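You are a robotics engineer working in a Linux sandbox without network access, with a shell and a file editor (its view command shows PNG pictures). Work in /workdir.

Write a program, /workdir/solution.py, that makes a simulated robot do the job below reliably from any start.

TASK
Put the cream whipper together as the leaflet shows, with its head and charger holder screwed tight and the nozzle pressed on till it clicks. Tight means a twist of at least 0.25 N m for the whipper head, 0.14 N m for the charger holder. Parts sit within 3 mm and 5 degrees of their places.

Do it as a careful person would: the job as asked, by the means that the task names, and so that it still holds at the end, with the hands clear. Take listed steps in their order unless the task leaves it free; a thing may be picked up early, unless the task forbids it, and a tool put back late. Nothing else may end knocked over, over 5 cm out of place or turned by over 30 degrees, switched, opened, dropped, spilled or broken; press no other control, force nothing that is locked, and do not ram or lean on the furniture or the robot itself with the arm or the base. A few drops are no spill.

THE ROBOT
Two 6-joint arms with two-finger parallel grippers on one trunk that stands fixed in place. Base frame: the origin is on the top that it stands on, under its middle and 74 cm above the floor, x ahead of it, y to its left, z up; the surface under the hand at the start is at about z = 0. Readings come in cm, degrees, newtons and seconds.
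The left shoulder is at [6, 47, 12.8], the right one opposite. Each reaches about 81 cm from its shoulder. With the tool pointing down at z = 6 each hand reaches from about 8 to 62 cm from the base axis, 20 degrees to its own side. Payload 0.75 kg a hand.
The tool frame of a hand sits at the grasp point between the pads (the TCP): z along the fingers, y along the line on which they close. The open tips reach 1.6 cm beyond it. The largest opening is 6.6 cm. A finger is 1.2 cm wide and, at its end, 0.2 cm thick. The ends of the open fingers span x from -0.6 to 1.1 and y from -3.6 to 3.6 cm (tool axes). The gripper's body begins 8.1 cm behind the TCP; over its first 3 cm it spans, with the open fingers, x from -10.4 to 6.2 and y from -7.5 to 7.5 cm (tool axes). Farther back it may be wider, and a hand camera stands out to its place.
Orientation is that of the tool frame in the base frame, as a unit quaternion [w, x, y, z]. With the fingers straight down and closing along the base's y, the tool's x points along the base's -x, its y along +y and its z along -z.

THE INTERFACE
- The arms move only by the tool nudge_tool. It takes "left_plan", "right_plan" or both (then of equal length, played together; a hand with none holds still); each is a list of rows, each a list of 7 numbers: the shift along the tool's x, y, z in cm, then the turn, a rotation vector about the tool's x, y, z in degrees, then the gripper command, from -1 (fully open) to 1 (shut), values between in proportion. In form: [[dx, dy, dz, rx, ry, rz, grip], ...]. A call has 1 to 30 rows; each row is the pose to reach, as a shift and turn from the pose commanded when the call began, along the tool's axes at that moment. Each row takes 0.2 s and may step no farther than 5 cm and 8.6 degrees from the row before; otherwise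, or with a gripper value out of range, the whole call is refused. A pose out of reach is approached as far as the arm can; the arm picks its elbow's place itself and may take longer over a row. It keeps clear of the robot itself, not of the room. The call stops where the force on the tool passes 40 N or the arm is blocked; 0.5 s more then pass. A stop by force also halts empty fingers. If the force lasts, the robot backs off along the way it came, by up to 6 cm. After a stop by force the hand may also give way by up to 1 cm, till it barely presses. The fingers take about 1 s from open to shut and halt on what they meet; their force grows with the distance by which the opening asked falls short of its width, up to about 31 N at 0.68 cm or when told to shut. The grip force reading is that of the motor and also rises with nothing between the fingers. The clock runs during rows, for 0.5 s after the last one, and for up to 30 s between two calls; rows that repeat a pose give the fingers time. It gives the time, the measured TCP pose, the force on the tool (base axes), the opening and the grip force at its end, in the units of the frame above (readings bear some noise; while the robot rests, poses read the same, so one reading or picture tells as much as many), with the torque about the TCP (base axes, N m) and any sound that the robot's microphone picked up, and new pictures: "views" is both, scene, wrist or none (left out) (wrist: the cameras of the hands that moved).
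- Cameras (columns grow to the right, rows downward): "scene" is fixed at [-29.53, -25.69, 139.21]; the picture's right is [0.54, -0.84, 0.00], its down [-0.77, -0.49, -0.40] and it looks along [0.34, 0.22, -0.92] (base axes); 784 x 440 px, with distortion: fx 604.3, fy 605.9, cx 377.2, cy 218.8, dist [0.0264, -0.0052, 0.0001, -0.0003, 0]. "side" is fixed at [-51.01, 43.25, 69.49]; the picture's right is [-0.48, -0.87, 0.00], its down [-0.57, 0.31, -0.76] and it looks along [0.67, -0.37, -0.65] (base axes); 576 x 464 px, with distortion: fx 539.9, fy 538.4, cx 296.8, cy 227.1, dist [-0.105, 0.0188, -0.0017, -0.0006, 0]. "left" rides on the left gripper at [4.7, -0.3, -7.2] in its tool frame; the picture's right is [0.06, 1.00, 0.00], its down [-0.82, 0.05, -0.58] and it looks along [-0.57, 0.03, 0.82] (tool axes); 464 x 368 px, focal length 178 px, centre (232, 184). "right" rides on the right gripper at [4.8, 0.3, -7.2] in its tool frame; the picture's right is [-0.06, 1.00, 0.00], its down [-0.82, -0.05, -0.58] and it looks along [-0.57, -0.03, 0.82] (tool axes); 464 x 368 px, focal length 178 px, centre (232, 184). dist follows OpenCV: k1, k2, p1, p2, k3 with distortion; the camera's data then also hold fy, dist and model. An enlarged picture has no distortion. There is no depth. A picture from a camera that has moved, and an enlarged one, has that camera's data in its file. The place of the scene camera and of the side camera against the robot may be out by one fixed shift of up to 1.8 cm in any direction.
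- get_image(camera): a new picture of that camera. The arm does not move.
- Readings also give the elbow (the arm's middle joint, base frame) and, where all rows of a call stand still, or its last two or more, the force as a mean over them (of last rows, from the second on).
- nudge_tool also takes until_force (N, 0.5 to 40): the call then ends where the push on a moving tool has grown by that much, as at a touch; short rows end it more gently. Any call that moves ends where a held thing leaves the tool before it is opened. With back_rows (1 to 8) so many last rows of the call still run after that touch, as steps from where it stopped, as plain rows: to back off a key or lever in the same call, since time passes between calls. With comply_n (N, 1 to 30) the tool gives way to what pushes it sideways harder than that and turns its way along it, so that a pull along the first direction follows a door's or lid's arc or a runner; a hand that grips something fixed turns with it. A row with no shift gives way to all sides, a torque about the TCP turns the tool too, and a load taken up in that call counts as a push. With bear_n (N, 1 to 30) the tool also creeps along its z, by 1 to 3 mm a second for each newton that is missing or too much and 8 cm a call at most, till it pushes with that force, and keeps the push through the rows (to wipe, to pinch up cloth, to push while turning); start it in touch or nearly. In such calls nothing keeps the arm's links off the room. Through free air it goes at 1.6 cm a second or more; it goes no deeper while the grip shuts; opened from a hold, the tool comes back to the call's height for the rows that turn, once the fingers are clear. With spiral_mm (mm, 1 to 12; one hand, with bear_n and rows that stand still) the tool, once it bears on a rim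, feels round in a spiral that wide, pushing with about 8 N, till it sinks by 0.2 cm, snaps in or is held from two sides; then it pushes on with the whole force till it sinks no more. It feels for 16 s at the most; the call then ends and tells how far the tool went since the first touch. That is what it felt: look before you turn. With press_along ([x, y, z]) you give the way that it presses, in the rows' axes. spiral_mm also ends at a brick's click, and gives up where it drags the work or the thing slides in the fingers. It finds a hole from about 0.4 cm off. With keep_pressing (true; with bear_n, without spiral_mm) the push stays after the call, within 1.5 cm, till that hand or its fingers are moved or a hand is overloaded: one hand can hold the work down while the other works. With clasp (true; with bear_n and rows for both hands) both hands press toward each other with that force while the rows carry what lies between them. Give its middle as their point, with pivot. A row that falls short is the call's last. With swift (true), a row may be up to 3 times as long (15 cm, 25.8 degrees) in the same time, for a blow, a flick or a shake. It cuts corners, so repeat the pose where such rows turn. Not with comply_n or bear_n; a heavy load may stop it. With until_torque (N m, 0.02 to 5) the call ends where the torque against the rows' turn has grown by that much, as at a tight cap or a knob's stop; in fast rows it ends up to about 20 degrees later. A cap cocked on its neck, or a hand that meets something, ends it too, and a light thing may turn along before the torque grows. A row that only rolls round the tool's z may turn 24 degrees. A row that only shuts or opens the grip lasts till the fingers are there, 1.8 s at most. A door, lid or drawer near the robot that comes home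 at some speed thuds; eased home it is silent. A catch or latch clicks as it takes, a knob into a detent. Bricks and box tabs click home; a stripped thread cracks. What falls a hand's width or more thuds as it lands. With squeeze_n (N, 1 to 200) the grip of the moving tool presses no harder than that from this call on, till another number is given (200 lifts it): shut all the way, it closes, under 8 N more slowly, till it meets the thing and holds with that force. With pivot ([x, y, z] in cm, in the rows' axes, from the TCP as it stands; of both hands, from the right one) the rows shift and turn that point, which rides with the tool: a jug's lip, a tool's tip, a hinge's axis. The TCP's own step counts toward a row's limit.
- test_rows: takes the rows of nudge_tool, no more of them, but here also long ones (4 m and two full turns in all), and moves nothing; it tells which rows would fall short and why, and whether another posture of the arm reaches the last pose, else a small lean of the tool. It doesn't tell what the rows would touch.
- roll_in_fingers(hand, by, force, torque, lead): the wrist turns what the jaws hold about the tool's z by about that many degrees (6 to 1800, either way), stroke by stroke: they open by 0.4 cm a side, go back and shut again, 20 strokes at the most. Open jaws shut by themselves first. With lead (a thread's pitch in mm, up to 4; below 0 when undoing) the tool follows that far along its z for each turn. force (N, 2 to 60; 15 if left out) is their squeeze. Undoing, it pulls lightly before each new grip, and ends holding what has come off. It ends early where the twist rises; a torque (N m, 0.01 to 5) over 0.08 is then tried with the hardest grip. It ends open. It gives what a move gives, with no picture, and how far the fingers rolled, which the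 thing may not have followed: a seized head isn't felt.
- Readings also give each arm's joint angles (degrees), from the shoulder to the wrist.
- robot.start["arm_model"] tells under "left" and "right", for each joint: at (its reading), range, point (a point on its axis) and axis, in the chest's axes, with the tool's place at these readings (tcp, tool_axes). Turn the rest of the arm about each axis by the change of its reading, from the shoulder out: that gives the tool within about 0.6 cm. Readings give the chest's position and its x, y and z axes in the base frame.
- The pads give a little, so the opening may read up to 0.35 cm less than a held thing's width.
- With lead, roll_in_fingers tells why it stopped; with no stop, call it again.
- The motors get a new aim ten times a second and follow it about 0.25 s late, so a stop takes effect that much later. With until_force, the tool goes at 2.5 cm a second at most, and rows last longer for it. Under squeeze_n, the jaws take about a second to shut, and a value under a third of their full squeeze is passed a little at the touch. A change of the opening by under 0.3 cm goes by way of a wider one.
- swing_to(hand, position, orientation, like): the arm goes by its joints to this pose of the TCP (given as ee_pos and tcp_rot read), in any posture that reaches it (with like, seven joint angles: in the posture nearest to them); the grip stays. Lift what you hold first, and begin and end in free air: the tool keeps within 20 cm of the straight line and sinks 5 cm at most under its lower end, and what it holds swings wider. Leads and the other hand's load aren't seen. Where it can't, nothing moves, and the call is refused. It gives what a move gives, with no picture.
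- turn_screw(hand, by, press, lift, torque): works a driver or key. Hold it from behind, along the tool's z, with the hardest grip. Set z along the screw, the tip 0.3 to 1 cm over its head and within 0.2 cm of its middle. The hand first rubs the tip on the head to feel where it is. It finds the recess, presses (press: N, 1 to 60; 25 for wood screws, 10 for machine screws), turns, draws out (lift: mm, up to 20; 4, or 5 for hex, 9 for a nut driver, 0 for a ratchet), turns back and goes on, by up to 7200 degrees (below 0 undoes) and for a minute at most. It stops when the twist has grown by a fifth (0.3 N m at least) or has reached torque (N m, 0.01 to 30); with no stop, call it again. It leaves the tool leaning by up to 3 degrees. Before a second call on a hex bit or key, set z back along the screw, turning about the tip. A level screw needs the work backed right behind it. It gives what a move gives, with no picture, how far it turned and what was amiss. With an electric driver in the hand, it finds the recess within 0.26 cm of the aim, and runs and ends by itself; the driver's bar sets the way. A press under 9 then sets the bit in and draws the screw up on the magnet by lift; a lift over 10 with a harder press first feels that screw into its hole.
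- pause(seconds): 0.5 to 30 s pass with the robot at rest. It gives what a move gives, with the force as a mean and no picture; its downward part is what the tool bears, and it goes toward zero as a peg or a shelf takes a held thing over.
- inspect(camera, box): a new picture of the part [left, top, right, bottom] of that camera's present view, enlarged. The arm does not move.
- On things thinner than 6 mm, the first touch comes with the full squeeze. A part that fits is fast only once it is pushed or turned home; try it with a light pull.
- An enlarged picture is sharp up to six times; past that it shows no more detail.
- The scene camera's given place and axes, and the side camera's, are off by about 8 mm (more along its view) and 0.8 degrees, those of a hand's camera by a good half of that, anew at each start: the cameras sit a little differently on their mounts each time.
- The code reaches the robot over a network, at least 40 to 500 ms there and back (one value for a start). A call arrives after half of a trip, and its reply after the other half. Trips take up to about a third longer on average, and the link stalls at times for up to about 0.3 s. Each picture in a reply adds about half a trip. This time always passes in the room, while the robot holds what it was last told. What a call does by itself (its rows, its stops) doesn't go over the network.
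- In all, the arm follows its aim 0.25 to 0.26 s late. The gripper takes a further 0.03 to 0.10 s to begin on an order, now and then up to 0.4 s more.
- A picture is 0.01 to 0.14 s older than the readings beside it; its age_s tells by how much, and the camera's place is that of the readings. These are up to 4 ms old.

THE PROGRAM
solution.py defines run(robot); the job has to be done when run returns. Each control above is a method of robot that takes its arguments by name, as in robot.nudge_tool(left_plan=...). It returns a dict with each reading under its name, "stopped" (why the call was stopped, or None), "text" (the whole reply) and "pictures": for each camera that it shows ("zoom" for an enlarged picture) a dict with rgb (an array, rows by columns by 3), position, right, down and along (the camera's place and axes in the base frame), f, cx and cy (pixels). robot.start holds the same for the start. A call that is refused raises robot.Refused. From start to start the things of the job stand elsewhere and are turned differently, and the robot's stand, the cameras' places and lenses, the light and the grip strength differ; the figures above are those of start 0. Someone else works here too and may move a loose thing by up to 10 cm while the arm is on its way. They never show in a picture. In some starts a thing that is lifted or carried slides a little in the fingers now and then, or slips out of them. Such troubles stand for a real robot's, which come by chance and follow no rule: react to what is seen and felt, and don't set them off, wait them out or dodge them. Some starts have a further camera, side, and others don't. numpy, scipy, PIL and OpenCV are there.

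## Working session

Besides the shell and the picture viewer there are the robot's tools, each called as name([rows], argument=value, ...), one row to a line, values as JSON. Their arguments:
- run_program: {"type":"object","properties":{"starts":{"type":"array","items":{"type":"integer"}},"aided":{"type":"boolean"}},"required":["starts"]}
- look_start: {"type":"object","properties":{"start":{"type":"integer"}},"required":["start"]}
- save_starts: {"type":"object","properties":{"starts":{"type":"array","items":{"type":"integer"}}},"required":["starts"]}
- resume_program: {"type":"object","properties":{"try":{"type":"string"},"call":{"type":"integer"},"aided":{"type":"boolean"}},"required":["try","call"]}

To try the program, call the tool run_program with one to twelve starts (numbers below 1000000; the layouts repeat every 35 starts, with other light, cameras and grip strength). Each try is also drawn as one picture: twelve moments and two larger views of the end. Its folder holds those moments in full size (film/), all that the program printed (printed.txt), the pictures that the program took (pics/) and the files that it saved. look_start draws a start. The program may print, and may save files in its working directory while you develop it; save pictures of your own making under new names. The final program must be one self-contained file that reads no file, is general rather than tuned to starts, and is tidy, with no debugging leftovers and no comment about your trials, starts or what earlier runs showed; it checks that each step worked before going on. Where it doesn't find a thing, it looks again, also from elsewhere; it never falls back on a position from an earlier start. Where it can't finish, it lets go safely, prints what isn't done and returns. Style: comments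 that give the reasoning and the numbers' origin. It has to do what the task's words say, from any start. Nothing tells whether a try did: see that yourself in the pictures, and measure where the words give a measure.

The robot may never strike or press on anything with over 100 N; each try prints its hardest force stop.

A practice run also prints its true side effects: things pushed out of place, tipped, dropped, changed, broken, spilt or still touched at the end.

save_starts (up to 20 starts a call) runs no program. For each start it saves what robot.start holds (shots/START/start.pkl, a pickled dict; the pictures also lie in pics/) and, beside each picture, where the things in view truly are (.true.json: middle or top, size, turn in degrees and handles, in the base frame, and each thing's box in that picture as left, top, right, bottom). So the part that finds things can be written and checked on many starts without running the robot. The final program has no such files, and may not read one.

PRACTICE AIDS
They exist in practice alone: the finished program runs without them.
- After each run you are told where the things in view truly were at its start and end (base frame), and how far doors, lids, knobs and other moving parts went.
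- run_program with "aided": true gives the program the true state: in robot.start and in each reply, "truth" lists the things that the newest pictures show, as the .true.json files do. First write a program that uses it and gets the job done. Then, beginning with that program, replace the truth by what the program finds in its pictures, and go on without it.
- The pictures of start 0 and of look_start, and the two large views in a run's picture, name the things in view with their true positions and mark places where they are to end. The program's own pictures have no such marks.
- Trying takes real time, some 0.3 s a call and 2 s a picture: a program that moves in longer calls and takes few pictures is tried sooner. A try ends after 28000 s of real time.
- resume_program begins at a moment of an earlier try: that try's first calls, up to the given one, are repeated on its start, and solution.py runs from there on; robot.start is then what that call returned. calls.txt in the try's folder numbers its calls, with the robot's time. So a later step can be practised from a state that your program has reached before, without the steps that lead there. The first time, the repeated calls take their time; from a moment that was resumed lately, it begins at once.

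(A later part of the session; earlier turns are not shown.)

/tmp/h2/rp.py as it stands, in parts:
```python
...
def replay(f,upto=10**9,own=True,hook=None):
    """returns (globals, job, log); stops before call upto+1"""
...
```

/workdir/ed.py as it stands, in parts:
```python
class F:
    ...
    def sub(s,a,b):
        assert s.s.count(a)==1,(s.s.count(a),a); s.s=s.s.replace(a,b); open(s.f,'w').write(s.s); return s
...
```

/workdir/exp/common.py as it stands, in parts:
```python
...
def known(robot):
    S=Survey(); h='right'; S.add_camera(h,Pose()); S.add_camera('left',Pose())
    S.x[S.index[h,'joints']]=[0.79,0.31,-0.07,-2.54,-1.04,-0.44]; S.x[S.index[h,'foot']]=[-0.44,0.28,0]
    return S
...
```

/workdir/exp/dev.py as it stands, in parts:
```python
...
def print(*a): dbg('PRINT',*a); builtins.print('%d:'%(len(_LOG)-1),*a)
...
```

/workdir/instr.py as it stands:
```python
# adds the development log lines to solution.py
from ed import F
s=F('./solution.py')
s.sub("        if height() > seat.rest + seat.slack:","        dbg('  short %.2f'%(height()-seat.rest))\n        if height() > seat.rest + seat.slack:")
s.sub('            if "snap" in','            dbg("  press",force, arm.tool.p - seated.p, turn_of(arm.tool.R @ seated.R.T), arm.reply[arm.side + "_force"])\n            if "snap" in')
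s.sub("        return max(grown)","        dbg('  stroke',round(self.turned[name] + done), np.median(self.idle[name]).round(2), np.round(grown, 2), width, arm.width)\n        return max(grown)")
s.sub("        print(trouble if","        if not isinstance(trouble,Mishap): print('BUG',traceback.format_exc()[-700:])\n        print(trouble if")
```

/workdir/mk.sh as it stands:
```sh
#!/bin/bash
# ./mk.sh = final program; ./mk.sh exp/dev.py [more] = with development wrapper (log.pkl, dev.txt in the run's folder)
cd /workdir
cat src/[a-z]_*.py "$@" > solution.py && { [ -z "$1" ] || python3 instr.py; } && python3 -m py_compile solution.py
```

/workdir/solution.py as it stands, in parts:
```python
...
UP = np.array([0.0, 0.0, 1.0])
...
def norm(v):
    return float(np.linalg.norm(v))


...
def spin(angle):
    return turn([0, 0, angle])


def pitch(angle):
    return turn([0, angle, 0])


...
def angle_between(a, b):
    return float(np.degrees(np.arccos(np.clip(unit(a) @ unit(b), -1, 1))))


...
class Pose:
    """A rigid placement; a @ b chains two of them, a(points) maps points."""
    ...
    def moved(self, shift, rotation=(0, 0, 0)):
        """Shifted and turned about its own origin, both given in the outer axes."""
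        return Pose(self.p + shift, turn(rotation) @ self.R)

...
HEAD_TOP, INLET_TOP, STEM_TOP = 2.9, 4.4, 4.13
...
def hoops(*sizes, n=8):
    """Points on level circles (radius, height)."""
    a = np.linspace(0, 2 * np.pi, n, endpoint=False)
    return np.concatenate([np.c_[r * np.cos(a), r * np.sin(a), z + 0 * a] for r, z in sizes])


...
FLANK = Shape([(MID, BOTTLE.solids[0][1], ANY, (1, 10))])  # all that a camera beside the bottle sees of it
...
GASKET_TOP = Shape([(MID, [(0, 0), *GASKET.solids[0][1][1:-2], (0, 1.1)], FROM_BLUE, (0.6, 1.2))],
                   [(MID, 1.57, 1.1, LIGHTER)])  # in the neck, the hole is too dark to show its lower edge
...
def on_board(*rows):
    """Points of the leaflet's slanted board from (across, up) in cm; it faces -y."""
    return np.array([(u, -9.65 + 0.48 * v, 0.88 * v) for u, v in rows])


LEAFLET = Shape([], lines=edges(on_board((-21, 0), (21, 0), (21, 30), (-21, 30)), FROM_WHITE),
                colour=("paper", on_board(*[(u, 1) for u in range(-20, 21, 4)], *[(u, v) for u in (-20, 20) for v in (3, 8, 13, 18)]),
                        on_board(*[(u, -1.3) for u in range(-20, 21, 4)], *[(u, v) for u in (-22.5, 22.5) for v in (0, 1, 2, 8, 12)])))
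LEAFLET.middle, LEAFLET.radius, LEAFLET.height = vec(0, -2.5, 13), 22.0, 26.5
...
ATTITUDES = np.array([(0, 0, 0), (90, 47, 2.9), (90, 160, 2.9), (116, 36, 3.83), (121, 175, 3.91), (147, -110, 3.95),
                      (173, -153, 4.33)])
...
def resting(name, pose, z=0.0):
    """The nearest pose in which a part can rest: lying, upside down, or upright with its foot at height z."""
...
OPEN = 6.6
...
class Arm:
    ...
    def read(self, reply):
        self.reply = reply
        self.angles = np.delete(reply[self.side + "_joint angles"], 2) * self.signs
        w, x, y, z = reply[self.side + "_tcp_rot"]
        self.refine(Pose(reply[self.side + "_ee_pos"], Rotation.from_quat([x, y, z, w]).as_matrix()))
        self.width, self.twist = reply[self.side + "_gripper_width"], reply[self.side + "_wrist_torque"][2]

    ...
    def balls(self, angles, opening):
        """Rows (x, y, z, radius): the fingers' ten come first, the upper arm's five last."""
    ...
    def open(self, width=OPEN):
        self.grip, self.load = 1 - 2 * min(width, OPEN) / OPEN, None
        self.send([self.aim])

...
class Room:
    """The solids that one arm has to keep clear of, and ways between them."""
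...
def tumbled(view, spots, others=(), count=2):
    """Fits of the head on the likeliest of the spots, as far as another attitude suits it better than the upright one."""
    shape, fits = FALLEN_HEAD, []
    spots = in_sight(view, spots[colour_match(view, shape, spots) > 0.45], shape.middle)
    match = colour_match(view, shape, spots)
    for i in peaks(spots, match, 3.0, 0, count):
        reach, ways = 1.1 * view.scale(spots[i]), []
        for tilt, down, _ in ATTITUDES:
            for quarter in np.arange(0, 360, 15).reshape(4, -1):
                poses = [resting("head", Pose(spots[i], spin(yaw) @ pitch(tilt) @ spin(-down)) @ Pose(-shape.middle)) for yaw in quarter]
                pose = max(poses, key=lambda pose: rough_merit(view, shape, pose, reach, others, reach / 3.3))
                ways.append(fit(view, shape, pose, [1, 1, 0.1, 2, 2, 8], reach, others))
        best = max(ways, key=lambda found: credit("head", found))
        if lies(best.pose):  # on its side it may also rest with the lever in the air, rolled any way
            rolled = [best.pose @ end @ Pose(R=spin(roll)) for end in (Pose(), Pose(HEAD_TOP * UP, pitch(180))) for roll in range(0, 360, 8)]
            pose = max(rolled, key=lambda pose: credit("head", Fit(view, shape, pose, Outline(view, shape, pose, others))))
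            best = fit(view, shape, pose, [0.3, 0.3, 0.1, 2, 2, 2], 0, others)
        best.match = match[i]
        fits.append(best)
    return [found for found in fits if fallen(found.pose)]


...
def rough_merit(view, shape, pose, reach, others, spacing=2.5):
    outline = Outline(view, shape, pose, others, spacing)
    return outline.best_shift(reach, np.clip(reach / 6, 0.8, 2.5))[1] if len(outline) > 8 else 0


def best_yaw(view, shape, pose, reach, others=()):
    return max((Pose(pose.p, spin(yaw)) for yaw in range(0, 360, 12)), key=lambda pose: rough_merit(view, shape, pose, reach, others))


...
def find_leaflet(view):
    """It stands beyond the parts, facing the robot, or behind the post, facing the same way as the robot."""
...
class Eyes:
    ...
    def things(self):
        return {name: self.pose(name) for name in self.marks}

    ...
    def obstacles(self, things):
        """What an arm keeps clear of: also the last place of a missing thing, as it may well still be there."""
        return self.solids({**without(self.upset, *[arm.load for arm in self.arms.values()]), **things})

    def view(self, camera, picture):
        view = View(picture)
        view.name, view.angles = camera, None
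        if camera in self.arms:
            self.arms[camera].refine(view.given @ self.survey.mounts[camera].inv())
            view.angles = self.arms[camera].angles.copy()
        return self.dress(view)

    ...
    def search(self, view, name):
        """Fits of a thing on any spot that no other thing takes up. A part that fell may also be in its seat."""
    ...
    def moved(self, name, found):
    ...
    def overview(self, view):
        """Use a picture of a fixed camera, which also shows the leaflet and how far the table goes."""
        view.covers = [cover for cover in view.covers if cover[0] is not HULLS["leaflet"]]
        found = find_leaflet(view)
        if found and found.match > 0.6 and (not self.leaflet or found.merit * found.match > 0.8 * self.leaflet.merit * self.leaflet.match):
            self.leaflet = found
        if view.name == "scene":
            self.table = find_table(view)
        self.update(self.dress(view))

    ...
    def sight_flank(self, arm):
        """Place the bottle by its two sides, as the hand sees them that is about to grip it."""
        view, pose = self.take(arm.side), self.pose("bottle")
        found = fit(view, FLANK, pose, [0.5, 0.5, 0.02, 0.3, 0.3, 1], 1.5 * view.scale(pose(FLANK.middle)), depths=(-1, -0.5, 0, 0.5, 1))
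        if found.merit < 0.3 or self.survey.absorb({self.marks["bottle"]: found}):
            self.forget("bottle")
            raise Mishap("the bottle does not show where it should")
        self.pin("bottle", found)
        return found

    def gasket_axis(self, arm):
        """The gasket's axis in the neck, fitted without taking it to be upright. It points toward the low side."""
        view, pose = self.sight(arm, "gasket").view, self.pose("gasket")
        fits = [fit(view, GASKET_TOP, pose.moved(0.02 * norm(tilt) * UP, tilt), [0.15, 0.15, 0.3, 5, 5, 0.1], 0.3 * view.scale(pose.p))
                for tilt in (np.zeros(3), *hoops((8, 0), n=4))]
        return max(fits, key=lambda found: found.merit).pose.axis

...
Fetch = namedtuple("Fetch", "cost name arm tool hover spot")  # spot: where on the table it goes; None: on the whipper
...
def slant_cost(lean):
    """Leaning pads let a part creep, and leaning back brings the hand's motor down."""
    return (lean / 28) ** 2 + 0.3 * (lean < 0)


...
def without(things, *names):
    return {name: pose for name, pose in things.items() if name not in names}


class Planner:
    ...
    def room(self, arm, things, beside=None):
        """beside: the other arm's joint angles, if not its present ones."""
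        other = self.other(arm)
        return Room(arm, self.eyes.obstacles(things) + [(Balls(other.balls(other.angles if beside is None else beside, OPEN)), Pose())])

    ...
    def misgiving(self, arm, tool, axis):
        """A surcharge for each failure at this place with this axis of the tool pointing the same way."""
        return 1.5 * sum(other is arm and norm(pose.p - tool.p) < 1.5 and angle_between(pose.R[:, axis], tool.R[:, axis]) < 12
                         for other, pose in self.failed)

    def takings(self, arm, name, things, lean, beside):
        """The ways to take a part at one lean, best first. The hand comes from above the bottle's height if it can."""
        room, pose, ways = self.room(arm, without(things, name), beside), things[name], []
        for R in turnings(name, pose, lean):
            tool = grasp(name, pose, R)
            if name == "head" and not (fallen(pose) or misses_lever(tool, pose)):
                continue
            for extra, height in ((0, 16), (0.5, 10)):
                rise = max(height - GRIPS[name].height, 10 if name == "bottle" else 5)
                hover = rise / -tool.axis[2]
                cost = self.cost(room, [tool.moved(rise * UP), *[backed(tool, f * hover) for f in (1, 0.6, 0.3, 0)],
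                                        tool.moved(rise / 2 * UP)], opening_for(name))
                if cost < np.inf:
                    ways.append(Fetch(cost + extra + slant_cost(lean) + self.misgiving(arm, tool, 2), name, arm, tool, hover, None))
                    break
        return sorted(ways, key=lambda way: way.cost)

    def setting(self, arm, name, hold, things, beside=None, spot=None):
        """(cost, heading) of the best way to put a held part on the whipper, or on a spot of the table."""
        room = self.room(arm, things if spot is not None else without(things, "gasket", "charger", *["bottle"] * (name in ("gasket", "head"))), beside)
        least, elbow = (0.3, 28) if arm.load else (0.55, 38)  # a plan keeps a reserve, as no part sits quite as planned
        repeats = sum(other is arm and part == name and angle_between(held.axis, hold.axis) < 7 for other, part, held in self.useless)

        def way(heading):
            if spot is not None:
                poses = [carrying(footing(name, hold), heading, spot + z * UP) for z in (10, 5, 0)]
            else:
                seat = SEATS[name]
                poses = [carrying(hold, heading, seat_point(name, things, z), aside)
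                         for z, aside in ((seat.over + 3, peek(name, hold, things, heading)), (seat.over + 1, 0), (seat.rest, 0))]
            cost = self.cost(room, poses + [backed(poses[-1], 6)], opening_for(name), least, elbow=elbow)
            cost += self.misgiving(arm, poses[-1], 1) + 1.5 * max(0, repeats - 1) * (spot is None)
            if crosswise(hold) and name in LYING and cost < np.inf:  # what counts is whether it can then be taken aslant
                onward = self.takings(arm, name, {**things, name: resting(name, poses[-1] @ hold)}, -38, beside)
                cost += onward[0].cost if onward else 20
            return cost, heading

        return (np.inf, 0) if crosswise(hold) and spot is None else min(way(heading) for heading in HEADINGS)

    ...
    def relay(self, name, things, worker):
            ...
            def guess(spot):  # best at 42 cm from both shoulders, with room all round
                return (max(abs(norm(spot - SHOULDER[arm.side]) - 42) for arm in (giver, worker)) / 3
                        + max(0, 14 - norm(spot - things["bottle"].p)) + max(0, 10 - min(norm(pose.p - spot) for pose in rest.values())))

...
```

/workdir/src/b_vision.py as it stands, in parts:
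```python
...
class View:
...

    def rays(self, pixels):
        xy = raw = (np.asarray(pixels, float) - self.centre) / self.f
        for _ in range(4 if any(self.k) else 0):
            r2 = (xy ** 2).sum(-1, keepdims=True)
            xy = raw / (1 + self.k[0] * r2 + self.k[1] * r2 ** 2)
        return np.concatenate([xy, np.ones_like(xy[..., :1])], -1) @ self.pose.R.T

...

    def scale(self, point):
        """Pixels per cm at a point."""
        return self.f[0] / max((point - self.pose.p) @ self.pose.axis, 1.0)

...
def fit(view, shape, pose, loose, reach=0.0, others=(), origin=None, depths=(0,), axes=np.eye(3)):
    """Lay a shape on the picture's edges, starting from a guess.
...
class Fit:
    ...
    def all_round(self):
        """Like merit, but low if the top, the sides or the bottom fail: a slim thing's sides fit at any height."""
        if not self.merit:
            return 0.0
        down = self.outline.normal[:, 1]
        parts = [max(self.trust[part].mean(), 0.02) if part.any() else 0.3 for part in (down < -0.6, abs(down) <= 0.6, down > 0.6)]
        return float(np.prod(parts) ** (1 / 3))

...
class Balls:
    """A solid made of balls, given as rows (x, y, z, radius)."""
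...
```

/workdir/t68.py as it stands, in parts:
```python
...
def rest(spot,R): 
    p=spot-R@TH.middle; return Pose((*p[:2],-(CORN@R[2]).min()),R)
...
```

```bash
cd /workdir; cat src/a_math.py src/d_kin.py src/e_survey.py; sed -n 55,145p src/f_arm.py
```

```text
import copy
import heapq
from collections import namedtuple
from contextlib import suppress

import cv2
import numpy as np
from scipy import ndimage
from scipy.linalg import block_diag
from scipy.spatial import ConvexHull
from scipy.spatial.distance import cdist
from scipy.spatial.transform import Rotation

UP = np.array([0.0, 0.0, 1.0])


# ---------------------------------------------------------------- poses (cm, degrees)

def vec(*v):
    return np.array(v, float)


def unit(v):
    return v / np.maximum(np.linalg.norm(v, axis=-1, keepdims=True), 1e-9)


def norm(v):
    return float(np.linalg.norm(v))


def turn(v):
    """Rotation matrix of a rotation vector in degrees."""
    return cv2.Rodrigues(np.radians(np.asarray(v, float)))[0]


def turn_of(R):
    return np.degrees(cv2.Rodrigues(R)[0].ravel())


def spin(angle):
    return turn([0, 0, angle])


def pitch(angle):
    return turn([0, angle, 0])


def between(a, b):
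    """The shortest rotation that takes direction a to direction b."""
    axis = np.cross(unit(a), unit(b))
    return turn(unit(axis) * np.degrees(np.arctan2(norm(axis), unit(a) @ unit(b))))


def angle_between(a, b):
    return float(np.degrees(np.arccos(np.clip(unit(a) @ unit(b), -1, 1))))


def bearing(v):
    return float(np.degrees(np.arctan2(v[1], v[0])))


def wrap(angle, period=360.0):
    return (angle + period / 2) % period - period / 2


class Pose:
    """A rigid placement; a @ b chains two of them, a(points) maps points."""

    def __init__(self, p=(0, 0, 0), R=np.eye(3)):
        self.p, self.R = np.array(p, float), np.array(R, float)

    def __matmul__(self, other):
        return Pose(self(other.p), self.R @ other.R)

    def __call__(self, points):
        return np.asarray(points, float) @ self.R.T + self.p

    def inv(self):
        return Pose(-self.R.T @ self.p, self.R.T)

    def moved(self, shift, rotation=(0, 0, 0)):
        """Shifted and turned about its own origin, both given in the outer axes."""
        return Pose(self.p + shift, turn(rotation) @ self.R)

    @property
    def axis(self):
        return self.R[:, 2]

    @property
    def yaw(self):
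        return bearing(self.R[:, 0])


# ---------------------------------------------------------------- arm geometry

# Lengths and joint ranges as in robot.start["arm_model"]. Angles here are: waist, shoulder, elbow, forearm roll,
# wrist pitch, wrist roll, all right-handed (the left arm's readings mirror the three rolls).
SHOULDER = {"left": vec(6, 47, 12.8), "right": vec(6, -47, 12.8)}
UPPER, FORE, HAND = vec(6, 0, 30), 30.0, 19.97
LOWEST, HIGHEST = vec(-175, -104, 2, -175, -105, -175), vec(175, 70, 178, 175, 126, 175)


def links(side, a):
    """Elbow point, wrist point and tool pose for joint angles a."""
    R = spin(a[0]) @ pitch(a[1])
    elbow = SHOULDER[side] + R @ UPPER
    R = R @ pitch(a[2])
    wrist = elbow + FORE * R[:, 2]
    R = R @ spin(a[3]) @ pitch(a[4]) @ spin(a[5])
    return elbow, wrist, Pose(wrist + HAND * R[:, 2], R)


def joints(side, tool, like):
    """Joint angles (elbow up, wrist most like the given angles) that give this tool pose, or None if too far."""
    w = tool.p - HAND * tool.axis - SHOULDER[side]
    d, upper = norm(w), norm(UPPER)
    if not 8 < d < upper + FORE - 0.01:
        return None
    sight = np.degrees(np.arctan2(np.hypot(w[0], w[1]), w[2]))
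    arm = sight - np.degrees(np.arccos((d * d + upper ** 2 - FORE ** 2) / (2 * d * upper)))
    fore = sight + np.degrees(np.arccos((d * d + FORE ** 2 - upper ** 2) / (2 * d * FORE)))
    shoulder = arm - bearing(UPPER[::-2])
    M = (spin(bearing(w)) @ pitch(fore)).T @ tool.R
    bend = np.degrees(np.arccos(np.clip(M[2, 2], -1, 1)))
    twist = bearing(M[:, 2])
    last = bearing(((spin(twist) @ pitch(bend)).T @ M)[:, 0])
    wrists = [like[3:] + wrap(vec(*wrist) - like[3:]) for wrist in ((twist, bend, last), (twist + 180, -bend, last + 180))]
    wrist = min(wrists, key=lambda v: norm((v - like[3:]) * (1, 2, 0.3)))
    return vec(bearing(w), shoulder, fore - shoulder, *wrist)


def hinges(side, a):
    """A point on each joint's axis and the axis' direction."""
    elbow, wrist, tool = links(side, a)
    across = spin(a[0])[:, 1]
    fore = unit(wrist - elbow)
    points = [SHOULDER[side], SHOULDER[side], elbow, wrist, wrist, wrist]
    return np.array(points), np.array([UP, across, across, fore, turn(fore * a[3]) @ across, tool.axis])


# ---------------------------------------------------------------- calibration

class Survey:
    """One least-squares estimate of the arms' joint offsets, all cameras' mounts and the places of standing things.

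    The readings are some degrees off, but constant joint offsets explain nearly all of that. Things of known shape
    that rest on the table serve as landmarks: every sighting of one improves the whole estimate.
    """

    def __init__(self):
        self.index, self.mounts, self.attitudes, self.sightings = {}, {}, {}, []
        self.x, self.cov = np.zeros(0), np.zeros((0, 0))
        self.old, self.pull = np.zeros((0, 0)), np.zeros(0)  # the priors and older sightings say: old @ x = pull

    def declare(self, key, value, sigma):
        self.index[key] = np.arange(len(self.x), len(self.x) + len(value))
        variance = np.square(sigma)
        self.x, self.cov = np.r_[self.x, value], block_diag(self.cov, np.diag(variance))
        self.old, self.pull = block_diag(self.old, np.diag(1 / variance)), np.r_[self.pull, value / variance]

    def __getitem__(self, key):
        return self.x[self.index[key]]

    def add_camera(self, name, mount):
        """mount: the given pose, of a hand camera in its tool's frame. The sigmas are the stated errors."""
        self.mounts[name] = mount
        if name in SHOULDER:
            self.declare(name, np.zeros(6), [0.5, 0.35, 0.6] + [0.4] * 3)
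            self.declare((name, "joints"), np.zeros(6), [1.2, 1.2, 1.5, 2.5, 2.5, 2.0])
            self.declare((name, "foot"), np.zeros(3), [0.3, 0.3, 0.1])
        else:
            self.declare(name, np.zeros(6), [1.2] * 3 + [0.6] * 3)

    def add_mark(self, pose, spread, rise):
        """A new landmark (x, y, z, turn about z); spread and rise are how far its place and its height are in doubt."""
        key = len(self.index)
        self.declare(key, vec(*pose.p, 0), [spread, spread, rise, 20])
        self.attitudes[key] = pose.R
        return key

    def mark(self, key):
        return Pose(self[key][:3], spin(self[key][3]) @ self.attitudes[key])

    def mount(self, name):
        return self.mounts[name].moved(self[name][:3], self[name][3:])

    def tool(self, side, angles):
        """Where the tool truly is at these joint readings."""
        return links(side, angles + self[side, "joints"])[2].moved(self[side, "foot"])

    def angles(self, side, tool, like):
        """The joint readings at which the tool is truly at this pose, or None."""
        a = joints(side, tool.moved(-self[side, "foot"]), like)
        return None if a is None else a - self[side, "joints"]

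    def camera(self, name, angles=None):
        return self.mount(name) if angles is None else self.tool(name, angles) @ self.mount(name)

    def _drift(self, name, angles, point, key):
        """How a landmark moves against a camera (shift at the point, turn) per unit of each unknown."""
        J = np.zeros((6, len(self.x)))

        def hinge(columns, origins, axes):
            J[:, columns] = -np.r_[np.radians(np.cross(axes, point - origins)).T, axes.T]

        frame = np.eye(3) if angles is None else self.tool(name, angles).R
        J[:3, self.index[name][:3]] = -frame
        hinge(self.index[name][3:], self.camera(name, angles).p, frame.T)
        if angles is not None and key != "fingers":
            hinge(self.index[name, "joints"], *hinges(name, angles + self[name, "joints"]))
            J[:3, self.index[name, "foot"]] = -np.eye(3)
        if key not in ("fingers", None):
            J[:3, self.index[key][:3]] = np.eye(3)
            hinge(self.index[key][3:], self.mark(key).p, -UP[None])
        return J

    def doubt(self, view, point, key=None):
        """Standard deviation (cm across the line of sight) of where a view should show a landmark's point."""
        J = self._drift(view.name, view.angles, point, key)[:3]
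        J = view.pose.R[:, :2].T @ J
        return float(np.sqrt(np.linalg.eigvalsh(J @ self.cov @ J.T)[-1]))

    @staticmethod
    def _sighting(found, key):
        view = found.view
        S, b = found.evidence()
        return view.name, view.angles, key, found.shape, view.pose.inv() @ found.pose, S @ block_diag(view.pose.R, view.pose.R), b

    def _residual(self, name, angles, key, shape, seen, S, b):
        camera = self.camera(name, angles)
        seen = camera @ seen
        expected = self.tool(name, angles) if key == "fingers" else self.mark(key)
        turned = turn_of(between(seen.axis, expected.axis) if shape.round else expected.R @ seen.R.T)
        S = S @ block_diag(camera.R.T, camera.R.T)
        J = self._drift(name, angles, seen(shape.middle), key)
        if shape.round:
            J[3:] -= np.outer(seen.axis, seen.axis @ J[3:])
        return S @ np.r_[expected(shape.middle) - seen(shape.middle), turned] - b, S @ J

    def absorb(self, fits):
        """Take in one picture's fits (by landmark, or "fingers"); returns the keys of those that disagree with the rest."""
        sightings = {key: self._sighting(found, key) for key, found in fits.items()}
        rows = {key: self._residual(*sighting) for key, sighting in sightings.items()}

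        def misfit(without=None):
            kept = [row for key, row in rows.items() if key != without]
            if not kept:
                return 0.0
            r, J = (np.concatenate(part) for part in zip(*kept))
            return r @ np.linalg.solve(np.eye(len(r)) + J @ self.cov @ J.T, r)

        while rows:
            worst = min(rows, key=misfit)
            if misfit() - misfit(worst) < 7 ** 2:  # seven standard deviations
                break
            del rows[worst]
        self.sightings += [sightings[key] for key in rows]
        for n in range(3 if rows else 0):
            self._improve(settled=n > 0, retire=max(0, len(self.sightings) - 30) if n == 2 else 0)
        return [key for key in fits if key not in rows]

    def _improve(self, settled, retire):
        """One Gauss-Newton step. Sightings that fit badly lose weight; the oldest are kept only as linear terms."""
        H, g = self.old.copy(), self.pull.copy()
        for i, sighting in enumerate(self.sightings, 1):
            r, J = self._residual(*sighting)
            w = 1 / (1 + r @ r / 16) if settled else 1 / np.sqrt(1 + r @ r / 400)
            H += w * J.T @ J
            g += w * J.T @ (J @ self.x - r)
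            if i == retire:
                self.old, self.pull = H.copy(), g.copy()
        del self.sightings[:retire]
        self.cov = np.linalg.inv(H)
        self.x = np.linalg.solve(H, g)
        self.aim = self.angles.copy()  # the joint angles last commanded; rows are given from their pose
        self.sag = np.zeros(6)
        self.grip = 1 - 2 * min(self.width, OPEN) / OPEN
        self.load = self.hold = None  # the name of what it carries, and that thing's pose in the tool frame
        self.firm, self.balks = True, 0  # whether the load sits well enough to be worked with; how often it missed its seat

    def read(self, reply):
        self.reply = reply
        self.angles = np.delete(reply[self.side + "_joint angles"], 2) * self.signs
        w, x, y, z = reply[self.side + "_tcp_rot"]
        self.refine(Pose(reply[self.side + "_ee_pos"], Rotation.from_quat([x, y, z, w]).as_matrix()))
        self.width, self.twist = reply[self.side + "_gripper_width"], reply[self.side + "_wrist_torque"][2]

    def refine(self, reading):
        """The tool's pose is read more finely than the joints."""
        self.reading, exact = reading, joints(self.side, reading, self.angles)
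        if exact is not None and np.abs(exact - self.angles).max() < 2:
            self.angles = exact

    @property
    def tool(self):
        return self.survey.tool(self.side, self.angles)

    @property
    def carried(self):
        return self.tool @ self.hold

    def balls(self, angles, opening):
        """Rows (x, y, z, radius): the fingers' ten come first, the upper arm's five last."""
        a, foot = angles + self.survey[self.side, "joints"], self.survey[self.side, "foot"]
        elbow, wrist, tool = links(self.side, a)
        fingers = [on_finger(FINGER_BALLS[:, :3], opening, side) for side in (-1, 1)]
        upper = (spin(a[0]) @ pitch(a[1]))[:, 2] * UPPER[2]
        centres = np.r_[tool(np.concatenate([*fingers, HAND_BALLS[:, :3]])), wrist + FOREARM_BALLS[:, :1] * (elbow - wrist),
                        SHOULDER[self.side] + UPPER_BALLS[:, :1] * upper]
        radii = [rows[:, -1] for rows in (FINGER_BALLS, FINGER_BALLS, HAND_BALLS, FOREARM_BALLS, UPPER_BALLS)]
        return np.c_[centres + foot, np.concatenate(radii)]

    def solve(self, poses, like=None):
        """Joint readings for a run of tool poses, or None where one is out of reach."""
        path, a = [], self.angles if like is None else like
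        for pose in poses:
            a = self.survey.angles(self.side, pose, a)
            if a is None or (a < LOWEST).any() or (a > HIGHEST).any():
                return None
            path.append(a)
        return path

    def call(self, control, **arguments):
        try:
            self.read(getattr(self.robot, control)(**arguments))
        except self.robot.Refused as refusal:
            raise Mishap(f"the {self.side} arm's move was refused ({refusal})") from None
        if self.reply["stopped"]:  # the robot now aims at where it is
            self.aim, self.sag = self.angles.copy(), np.zeros(6)
            if "left the tool" in self.reply["stopped"]:
                self.load = None
            if "amount asked" not in self.reply["stopped"]:
                raise Mishap(f"the {self.side} arm stopped ({self.reply['stopped']})")
        return not self.reply["stopped"]

    def leap(self, angles):
        """The robot's own move by the joints, which unlike rows can pass a straight wrist."""
        pose = links(self.side, angles)[2]
        x, y, z, w = Rotation.from_matrix(pose.R).as_quat().tolist()
        self.call("swing_to", hand=self.side, position=pose.p.tolist(), orientation=[w, x, y, z],
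                  like=np.insert(angles * self.signs, 2, 0).tolist())
        self.aim, self.sag = angles.copy(), np.zeros(6)

    def flip(self):
        """From one rest posture to the other. The robot now and then finds no way, less often if the leap is short."""
        rest = READY if home(self.angles) is PARK else PARK
        self.swing([np.r_[rest[:4], -25 * np.sign(rest[4]), 0]])
        for bend in (25, 20, 30, 35):
            if home(self.angles) is not rest:
                with suppress(Mishap):
                    self.leap(np.r_[rest[:4], bend * np.sign(rest[4]), 0])
        if home(self.angles) is not rest:
            raise Mishap(f"the {self.side} wrist would not bend the other way")
        self.swing([rest])

    def steps(self, a, b):
        """Joint angles from a to b that lie within a row's limits (5 cm, 8.6 degrees) of one another."""
        move = links(self.side, a)[2].inv() @ links(self.side, b)[2]
        if norm(move.p) < 4.9 and norm(turn_of(move.R)) < 8.45:
            return [b]
        return self.steps(a, (a + b) / 2) + self.steps((a + b) / 2, b)

    def send(self, aims, **options):
        """Command these joint angles, in as many rows and calls as their limits need. False: a stop asked for came."""
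        steps = [step for a, b in zip([self.aim, *aims], aims) for step in self.steps(a, b)]
```

```bash
cd /workdir; ./mk.sh; python3 - <<'E'
import ast,re,collections
s=open('solution.py').read(); t=ast.parse(s)
use=collections.Counter(re.findall(r'[A-Za-z_]\w*',s))
for n in ast.walk(t):
    names=[]
    if isinstance(n,(ast.FunctionDef,ast.ClassDef)): names=[n.name]
    if isinstance(n,(ast.Import,ast.ImportFrom)): names=[(a.asname or a.name) for a in n.names]
    if isinstance(n,ast.Name) and isinstance(n.ctx,ast.Store): names=[n.id]
    if isinstance(n,ast.Attribute) and isinstance(n.ctx,ast.Store): names=[n.attr]
    for x in names:
        if use[x]<2: print('once',x,n.lineno)
for f in ast.walk(t):
    if isinstance(f,ast.FunctionDef):
        st={n.id for n in ast.walk(f) if isinstance(n,ast.Name) and isinstance(n.ctx,ast.Store)}|{a.arg for a in f.args.args}
        ld={n.id for n in ast.walk(f) if isinstance(n,ast.Name) and isinstance(n.ctx,ast.Load)}
        if st-ld-{'_','self'}: print('unused in',f.name,st-ld)
L=s.split('\n'); print(len(L),collections.Counter(min(len(l)//10*10,150) for l in L if len(l)>120))
for i,l in enumerate(L,1):
    if len(l)>130: print(i,len(l),l.strip()[:70])
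print([ (i,l.strip()) for i,l in enumerate(L,1) if re.search(r'#.*\b(trial|tries|run \d|start \d|earlier run|debug)|truth|open\(.*[\'"]|pickle',l)])
E
```

```text
once __matmul__ 72
once __call__ 75
once on_level 131
once __len__ 332
once __getitem__ 763
2465 Counter({120: 42, 130: 14, 140: 1, 150: 1})
426 131 parts = [max(self.trust[part].mean(), 0.02) if part.any() else 0.3 for
577 134 colour=("paper", on_board(*[(u, 1) for u in range(-20, 21, 4)], *[(u, 
578 135 on_board(*[(u, -1.3) for u in range(-20, 21, 4)], *[(u, v) for u in (-
1245 137 poses = [resting("head", Pose(spots[i], spin(yaw) @ pitch(tilt) @ spin
1250 141 rolled = [best.pose @ end @ Pose(R=spin(roll)) for end in (Pose(), Pos
1287 134 return max((Pose(pose.p, spin(yaw)) for yaw in range(0, 360, 12)), key
1557 139 if found and found.match > 0.6 and (not self.leaflet or found.merit * 
1594 137 found = fit(view, FLANK, pose, [0.5, 0.5, 0.02, 0.3, 0.3, 1], 1.5 * vi
1604 135 fits = [fit(view, GASKET_TOP, pose.moved(0.02 * norm(tilt) * UP, tilt)
1758 136 return Room(arm, self.eyes.obstacles(things) + [(Balls(other.balls(oth
1792 132 ways.append(Fetch(cost + extra + slant_cost(lean) + self.misgiving(arm
1798 151 room = self.room(arm, things if spot is not None else without(things, 
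1800 134 repeats = sum(other is arm and part == name and angle_between(held.axi
1849 137 + max(0, 14 - norm(spot - things["bottle"].p)) + max(0, 10 - min(norm(
[]
```

```bash
cd /workdir; grep -n "rays(\|on_level" src/*.py; cp -r src src_ctx11a; python3 - <<'E'
from ed import F
b=F('b')
s=open('src/b_vision.py').read()
i=s.index('    def rays(self'); j=s.index('    def scale(self')
if s.count('rays(')==2: open('src/b_vision.py','w').write(s[:i]+s[j:])
b=F('b')
b.sub('''        parts = [max(self.trust[part].mean(), 0.02) if part.any() else 0.3 for part in (down < -0.6, abs(down) <= 0.6, down > 0.6)]''',
'''        parts = [max(self.trust[part].mean(), 0.02) if part.any() else 0.3
                 for part in (down < -0.6, abs(down) <= 0.6, down > 0.6)]''')
c=F('c')
c.sub('''                colour=("paper", on_board(*[(u, 1) for u in range(-20, 21, 4)], *[(u, v) for u in (-20, 20) for v in (3, 8, 13, 18)]),
                        on_board(*[(u, -1.3) for u in range(-20, 21, 4)], *[(u, v) for u in (-22.5, 22.5) for v in (0, 1, 2, 8, 12)])))''',
'''                colour=("paper",
                        on_board(*[(u, 1) for u in range(-20, 21, 4)], *product((-20, 20), (3, 8, 13, 18))),
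                        on_board(*[(u, -1.3) for u in range(-20, 21, 4)], *product((-22.5, 22.5), (0, 1, 2, 8, 12)))))''')
a=F('a')
a.sub('''import copy
import heapq
from collections import namedtuple
from contextlib import suppress
''','''"""Puts the cream whipper together in the leaflet's order: gasket, head, charger, charger holder, nozzle.

Models of the parts are laid on the edges in the pictures, which finds them and calibrates the arms and cameras as well.
One arm then turns and presses while the other holds the bottle. Each step is checked by sight, twist or sound.
"""
import copy
import heapq
from collections import namedtuple
from contextlib import suppress
from itertools import product
''')
g=F('g')
g.sub('''        for tilt, down, _ in ATTITUDES:
            for quarter in np.arange(0, 360, 15).reshape(4, -1):
                poses = [resting("head", Pose(spots[i], spin(yaw) @ pitch(tilt) @ spin(-down)) @ Pose(-shape.middle)) for yaw in quarter]
                pose = max(poses, key=lambda pose: rough_merit(view, shape, pose, reach, others, reach / 3.3))
                ways.append(fit(view, shape, pose, [1, 1, 0.1, 2, 2, 8], reach, others))
''','''        for (tilt, down, _), quarter in product(ATTITUDES, np.arange(0, 360, 15).reshape(4, -1)):
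            poses = [resting("head", Pose(spots[i], spin(yaw) @ pitch(tilt) @ spin(-down)) @ Pose(-shape.middle))
                     for yaw in quarter]
            pose = max(poses, key=lambda pose: rough_merit(view, shape, pose, reach, others, reach / 3.3))
            ways.append(fit(view, shape, pose, [1, 1, 0.1, 2, 2, 8], reach, others))
''')
g.sub('''            rolled = [best.pose @ end @ Pose(R=spin(roll)) for end in (Pose(), Pose(HEAD_TOP * UP, pitch(180))) for roll in range(0, 360, 8)]
''','''            ends = best.pose, best.pose @ Pose(HEAD_TOP * UP, pitch(180))
            rolled = [end @ Pose(R=spin(roll)) for end in ends for roll in range(0, 360, 8)]
''')
g.sub('''    return max((Pose(pose.p, spin(yaw)) for yaw in range(0, 360, 12)), key=lambda pose: rough_merit(view, shape, pose, reach, others))''',
'''    turned = [Pose(pose.p, spin(yaw)) for yaw in range(0, 360, 12)]
    return max(turned, key=lambda pose: rough_merit(view, shape, pose, reach, others))''')
h=F('h')
h.sub('''        found = find_leaflet(view)
        if found and found.match > 0.6 and (not self.leaflet or found.merit * found.match > 0.8 * self.leaflet.merit * self.leaflet.match):
''','''        found, known = find_leaflet(view), self.leaflet
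        if found and found.match > 0.6 and (not known or found.merit * found.match > 0.8 * known.merit * known.match):
''')
h.sub('''1.5 * view.scale(pose(FLANK.middle)), depths=''','''1.5 * view.scale(pose(FLANK.middle)),
                    depths=''')
h.sub('''        fits = [fit(view, GASKET_TOP, pose.moved(0.02 * norm(tilt) * UP, tilt), [0.15, 0.15, 0.3, 5, 5, 0.1], 0.3 * view.scale(pose.p))
                for tilt in (np.zeros(3), *hoops((8, 0), n=4))]''','''        guesses = [pose.moved(0.02 * norm(tilt) * UP, tilt) for tilt in (np.zeros(3), *hoops((8, 0), n=4))]
        fits = [fit(view, GASKET_TOP, guess, [0.15, 0.15, 0.3, 5, 5, 0.1], 0.3 * view.scale(pose.p)) for guess in guesses]''')
i=F('i')
i.sub('''        return Room(arm, self.eyes.obstacles(things) + [(Balls(other.balls(other.angles if beside is None else beside, OPEN)), Pose())])''',
'''        balls = Balls(other.balls(other.angles if beside is None else beside, OPEN))
        return Room(arm, self.eyes.obstacles(things) + [(balls, Pose())])''')
i.sub('''                    ways.append(Fetch(cost + extra + slant_cost(lean) + self.misgiving(arm, tool, 2), name, arm, tool, hover, None))''',
'''                    cost += extra + slant_cost(lean) + self.misgiving(arm, tool, 2)
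                    ways.append(Fetch(cost, name, arm, tool, hover, None))''')
i.sub('''        room = self.room(arm, things if spot is not None else without(things, "gasket", "charger", *["bottle"] * (name in ("gasket", "head"))), beside)
''','''        met = ["gasket", "charger"] + ["bottle"] * (name in ("gasket", "head"))  # what the hand has to come close to
        room = self.room(arm, without(things, *met) if spot is None else things, beside)
''')
i.sub('''        repeats = sum(other is arm and part == name and angle_between(held.axis, hold.axis) < 7 for other, part, held in self.useless)''',
'''        repeats = sum(other is arm and part == name and angle_between(held.axis, hold.axis) < 7
                      for other, part, held in self.useless)''')
i.sub('''                        + max(0, 14 - norm(spot - things["bottle"].p)) + max(0, 10 - min(norm(pose.p - spot) for pose in rest.values())))''',
'''                        + max(0, 14 - norm(spot - things["bottle"].p))
                        + max(0, 10 - min(norm(pose.p - spot) for pose in rest.values())))''')
E
./mk.sh && diff -r src_ctx11a src | grep -c '^[<>]'; awk 'length>130' solution.py | wc -l; cat instr.py | head -20; ./mk.sh exp/dev.py && python3 - <<'E'
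# replay of a logged run with the present sources: the same calls should come out
import rp,time,numpy as np
t=time.time(); G,J,L=rp.replay('037_start21',150,False)
M=G['_LOG']; print(len(M),time.time()-t)
bad=[i for i in range(1,len(M)) if M[i][0]!=L[i][0] or any(np.shape(M[i][1][k])!=np.shape(L[i][1].get(k)) or (k.endswith('plan') and np.abs(np.array(M[i][1][k])-L[i][1][k]).max()>.05) for k in M[i][1])]
print('differing calls',bad[:20])
E
```

```text
src/b_vision.py:33:    def rays(self, pixels):
src/b_vision.py:40:    def on_level(self, pixels, z):
src/b_vision.py:42:        d = self.rays(pixels)
68
0
# adds the development log lines to solution.py
from ed import F
s=F('./solution.py')
s.sub("        if height() > seat.rest + seat.slack:","        dbg('  short %.2f'%(height()-seat.rest))\n        if height() > seat.rest + seat.slack:")
s.sub('            if "snap" in','            dbg("  press",force, arm.tool.p - seated.p, turn_of(arm.tool.R @ seated.R.T), arm.reply[arm.side + "_force"])\n            if "snap" in')
s.sub("        return max(grown)","        dbg('  stroke',round(self.turned[name] + done), np.median(self.idle[name]).round(2), np.round(grown, 2), width, arm.width)\n        return max(grown)")
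s.sub("        print(trouble if","        if not isinstance(trouble,Mishap): print('BUG',traceback.format_exc()[-700:])\n        print(trouble if")
16: the left arm builds the whipper at [ 9. 25.]
151 40.089476585388184
differing calls []
```

```bash
cd /workdir; rm -rf src_ctx11; cp -r src src_ctx11; ./mk.sh; cp solution.py final_ctx11.py; ./mk.sh exp/dev.py
```

```text
(no output)
```

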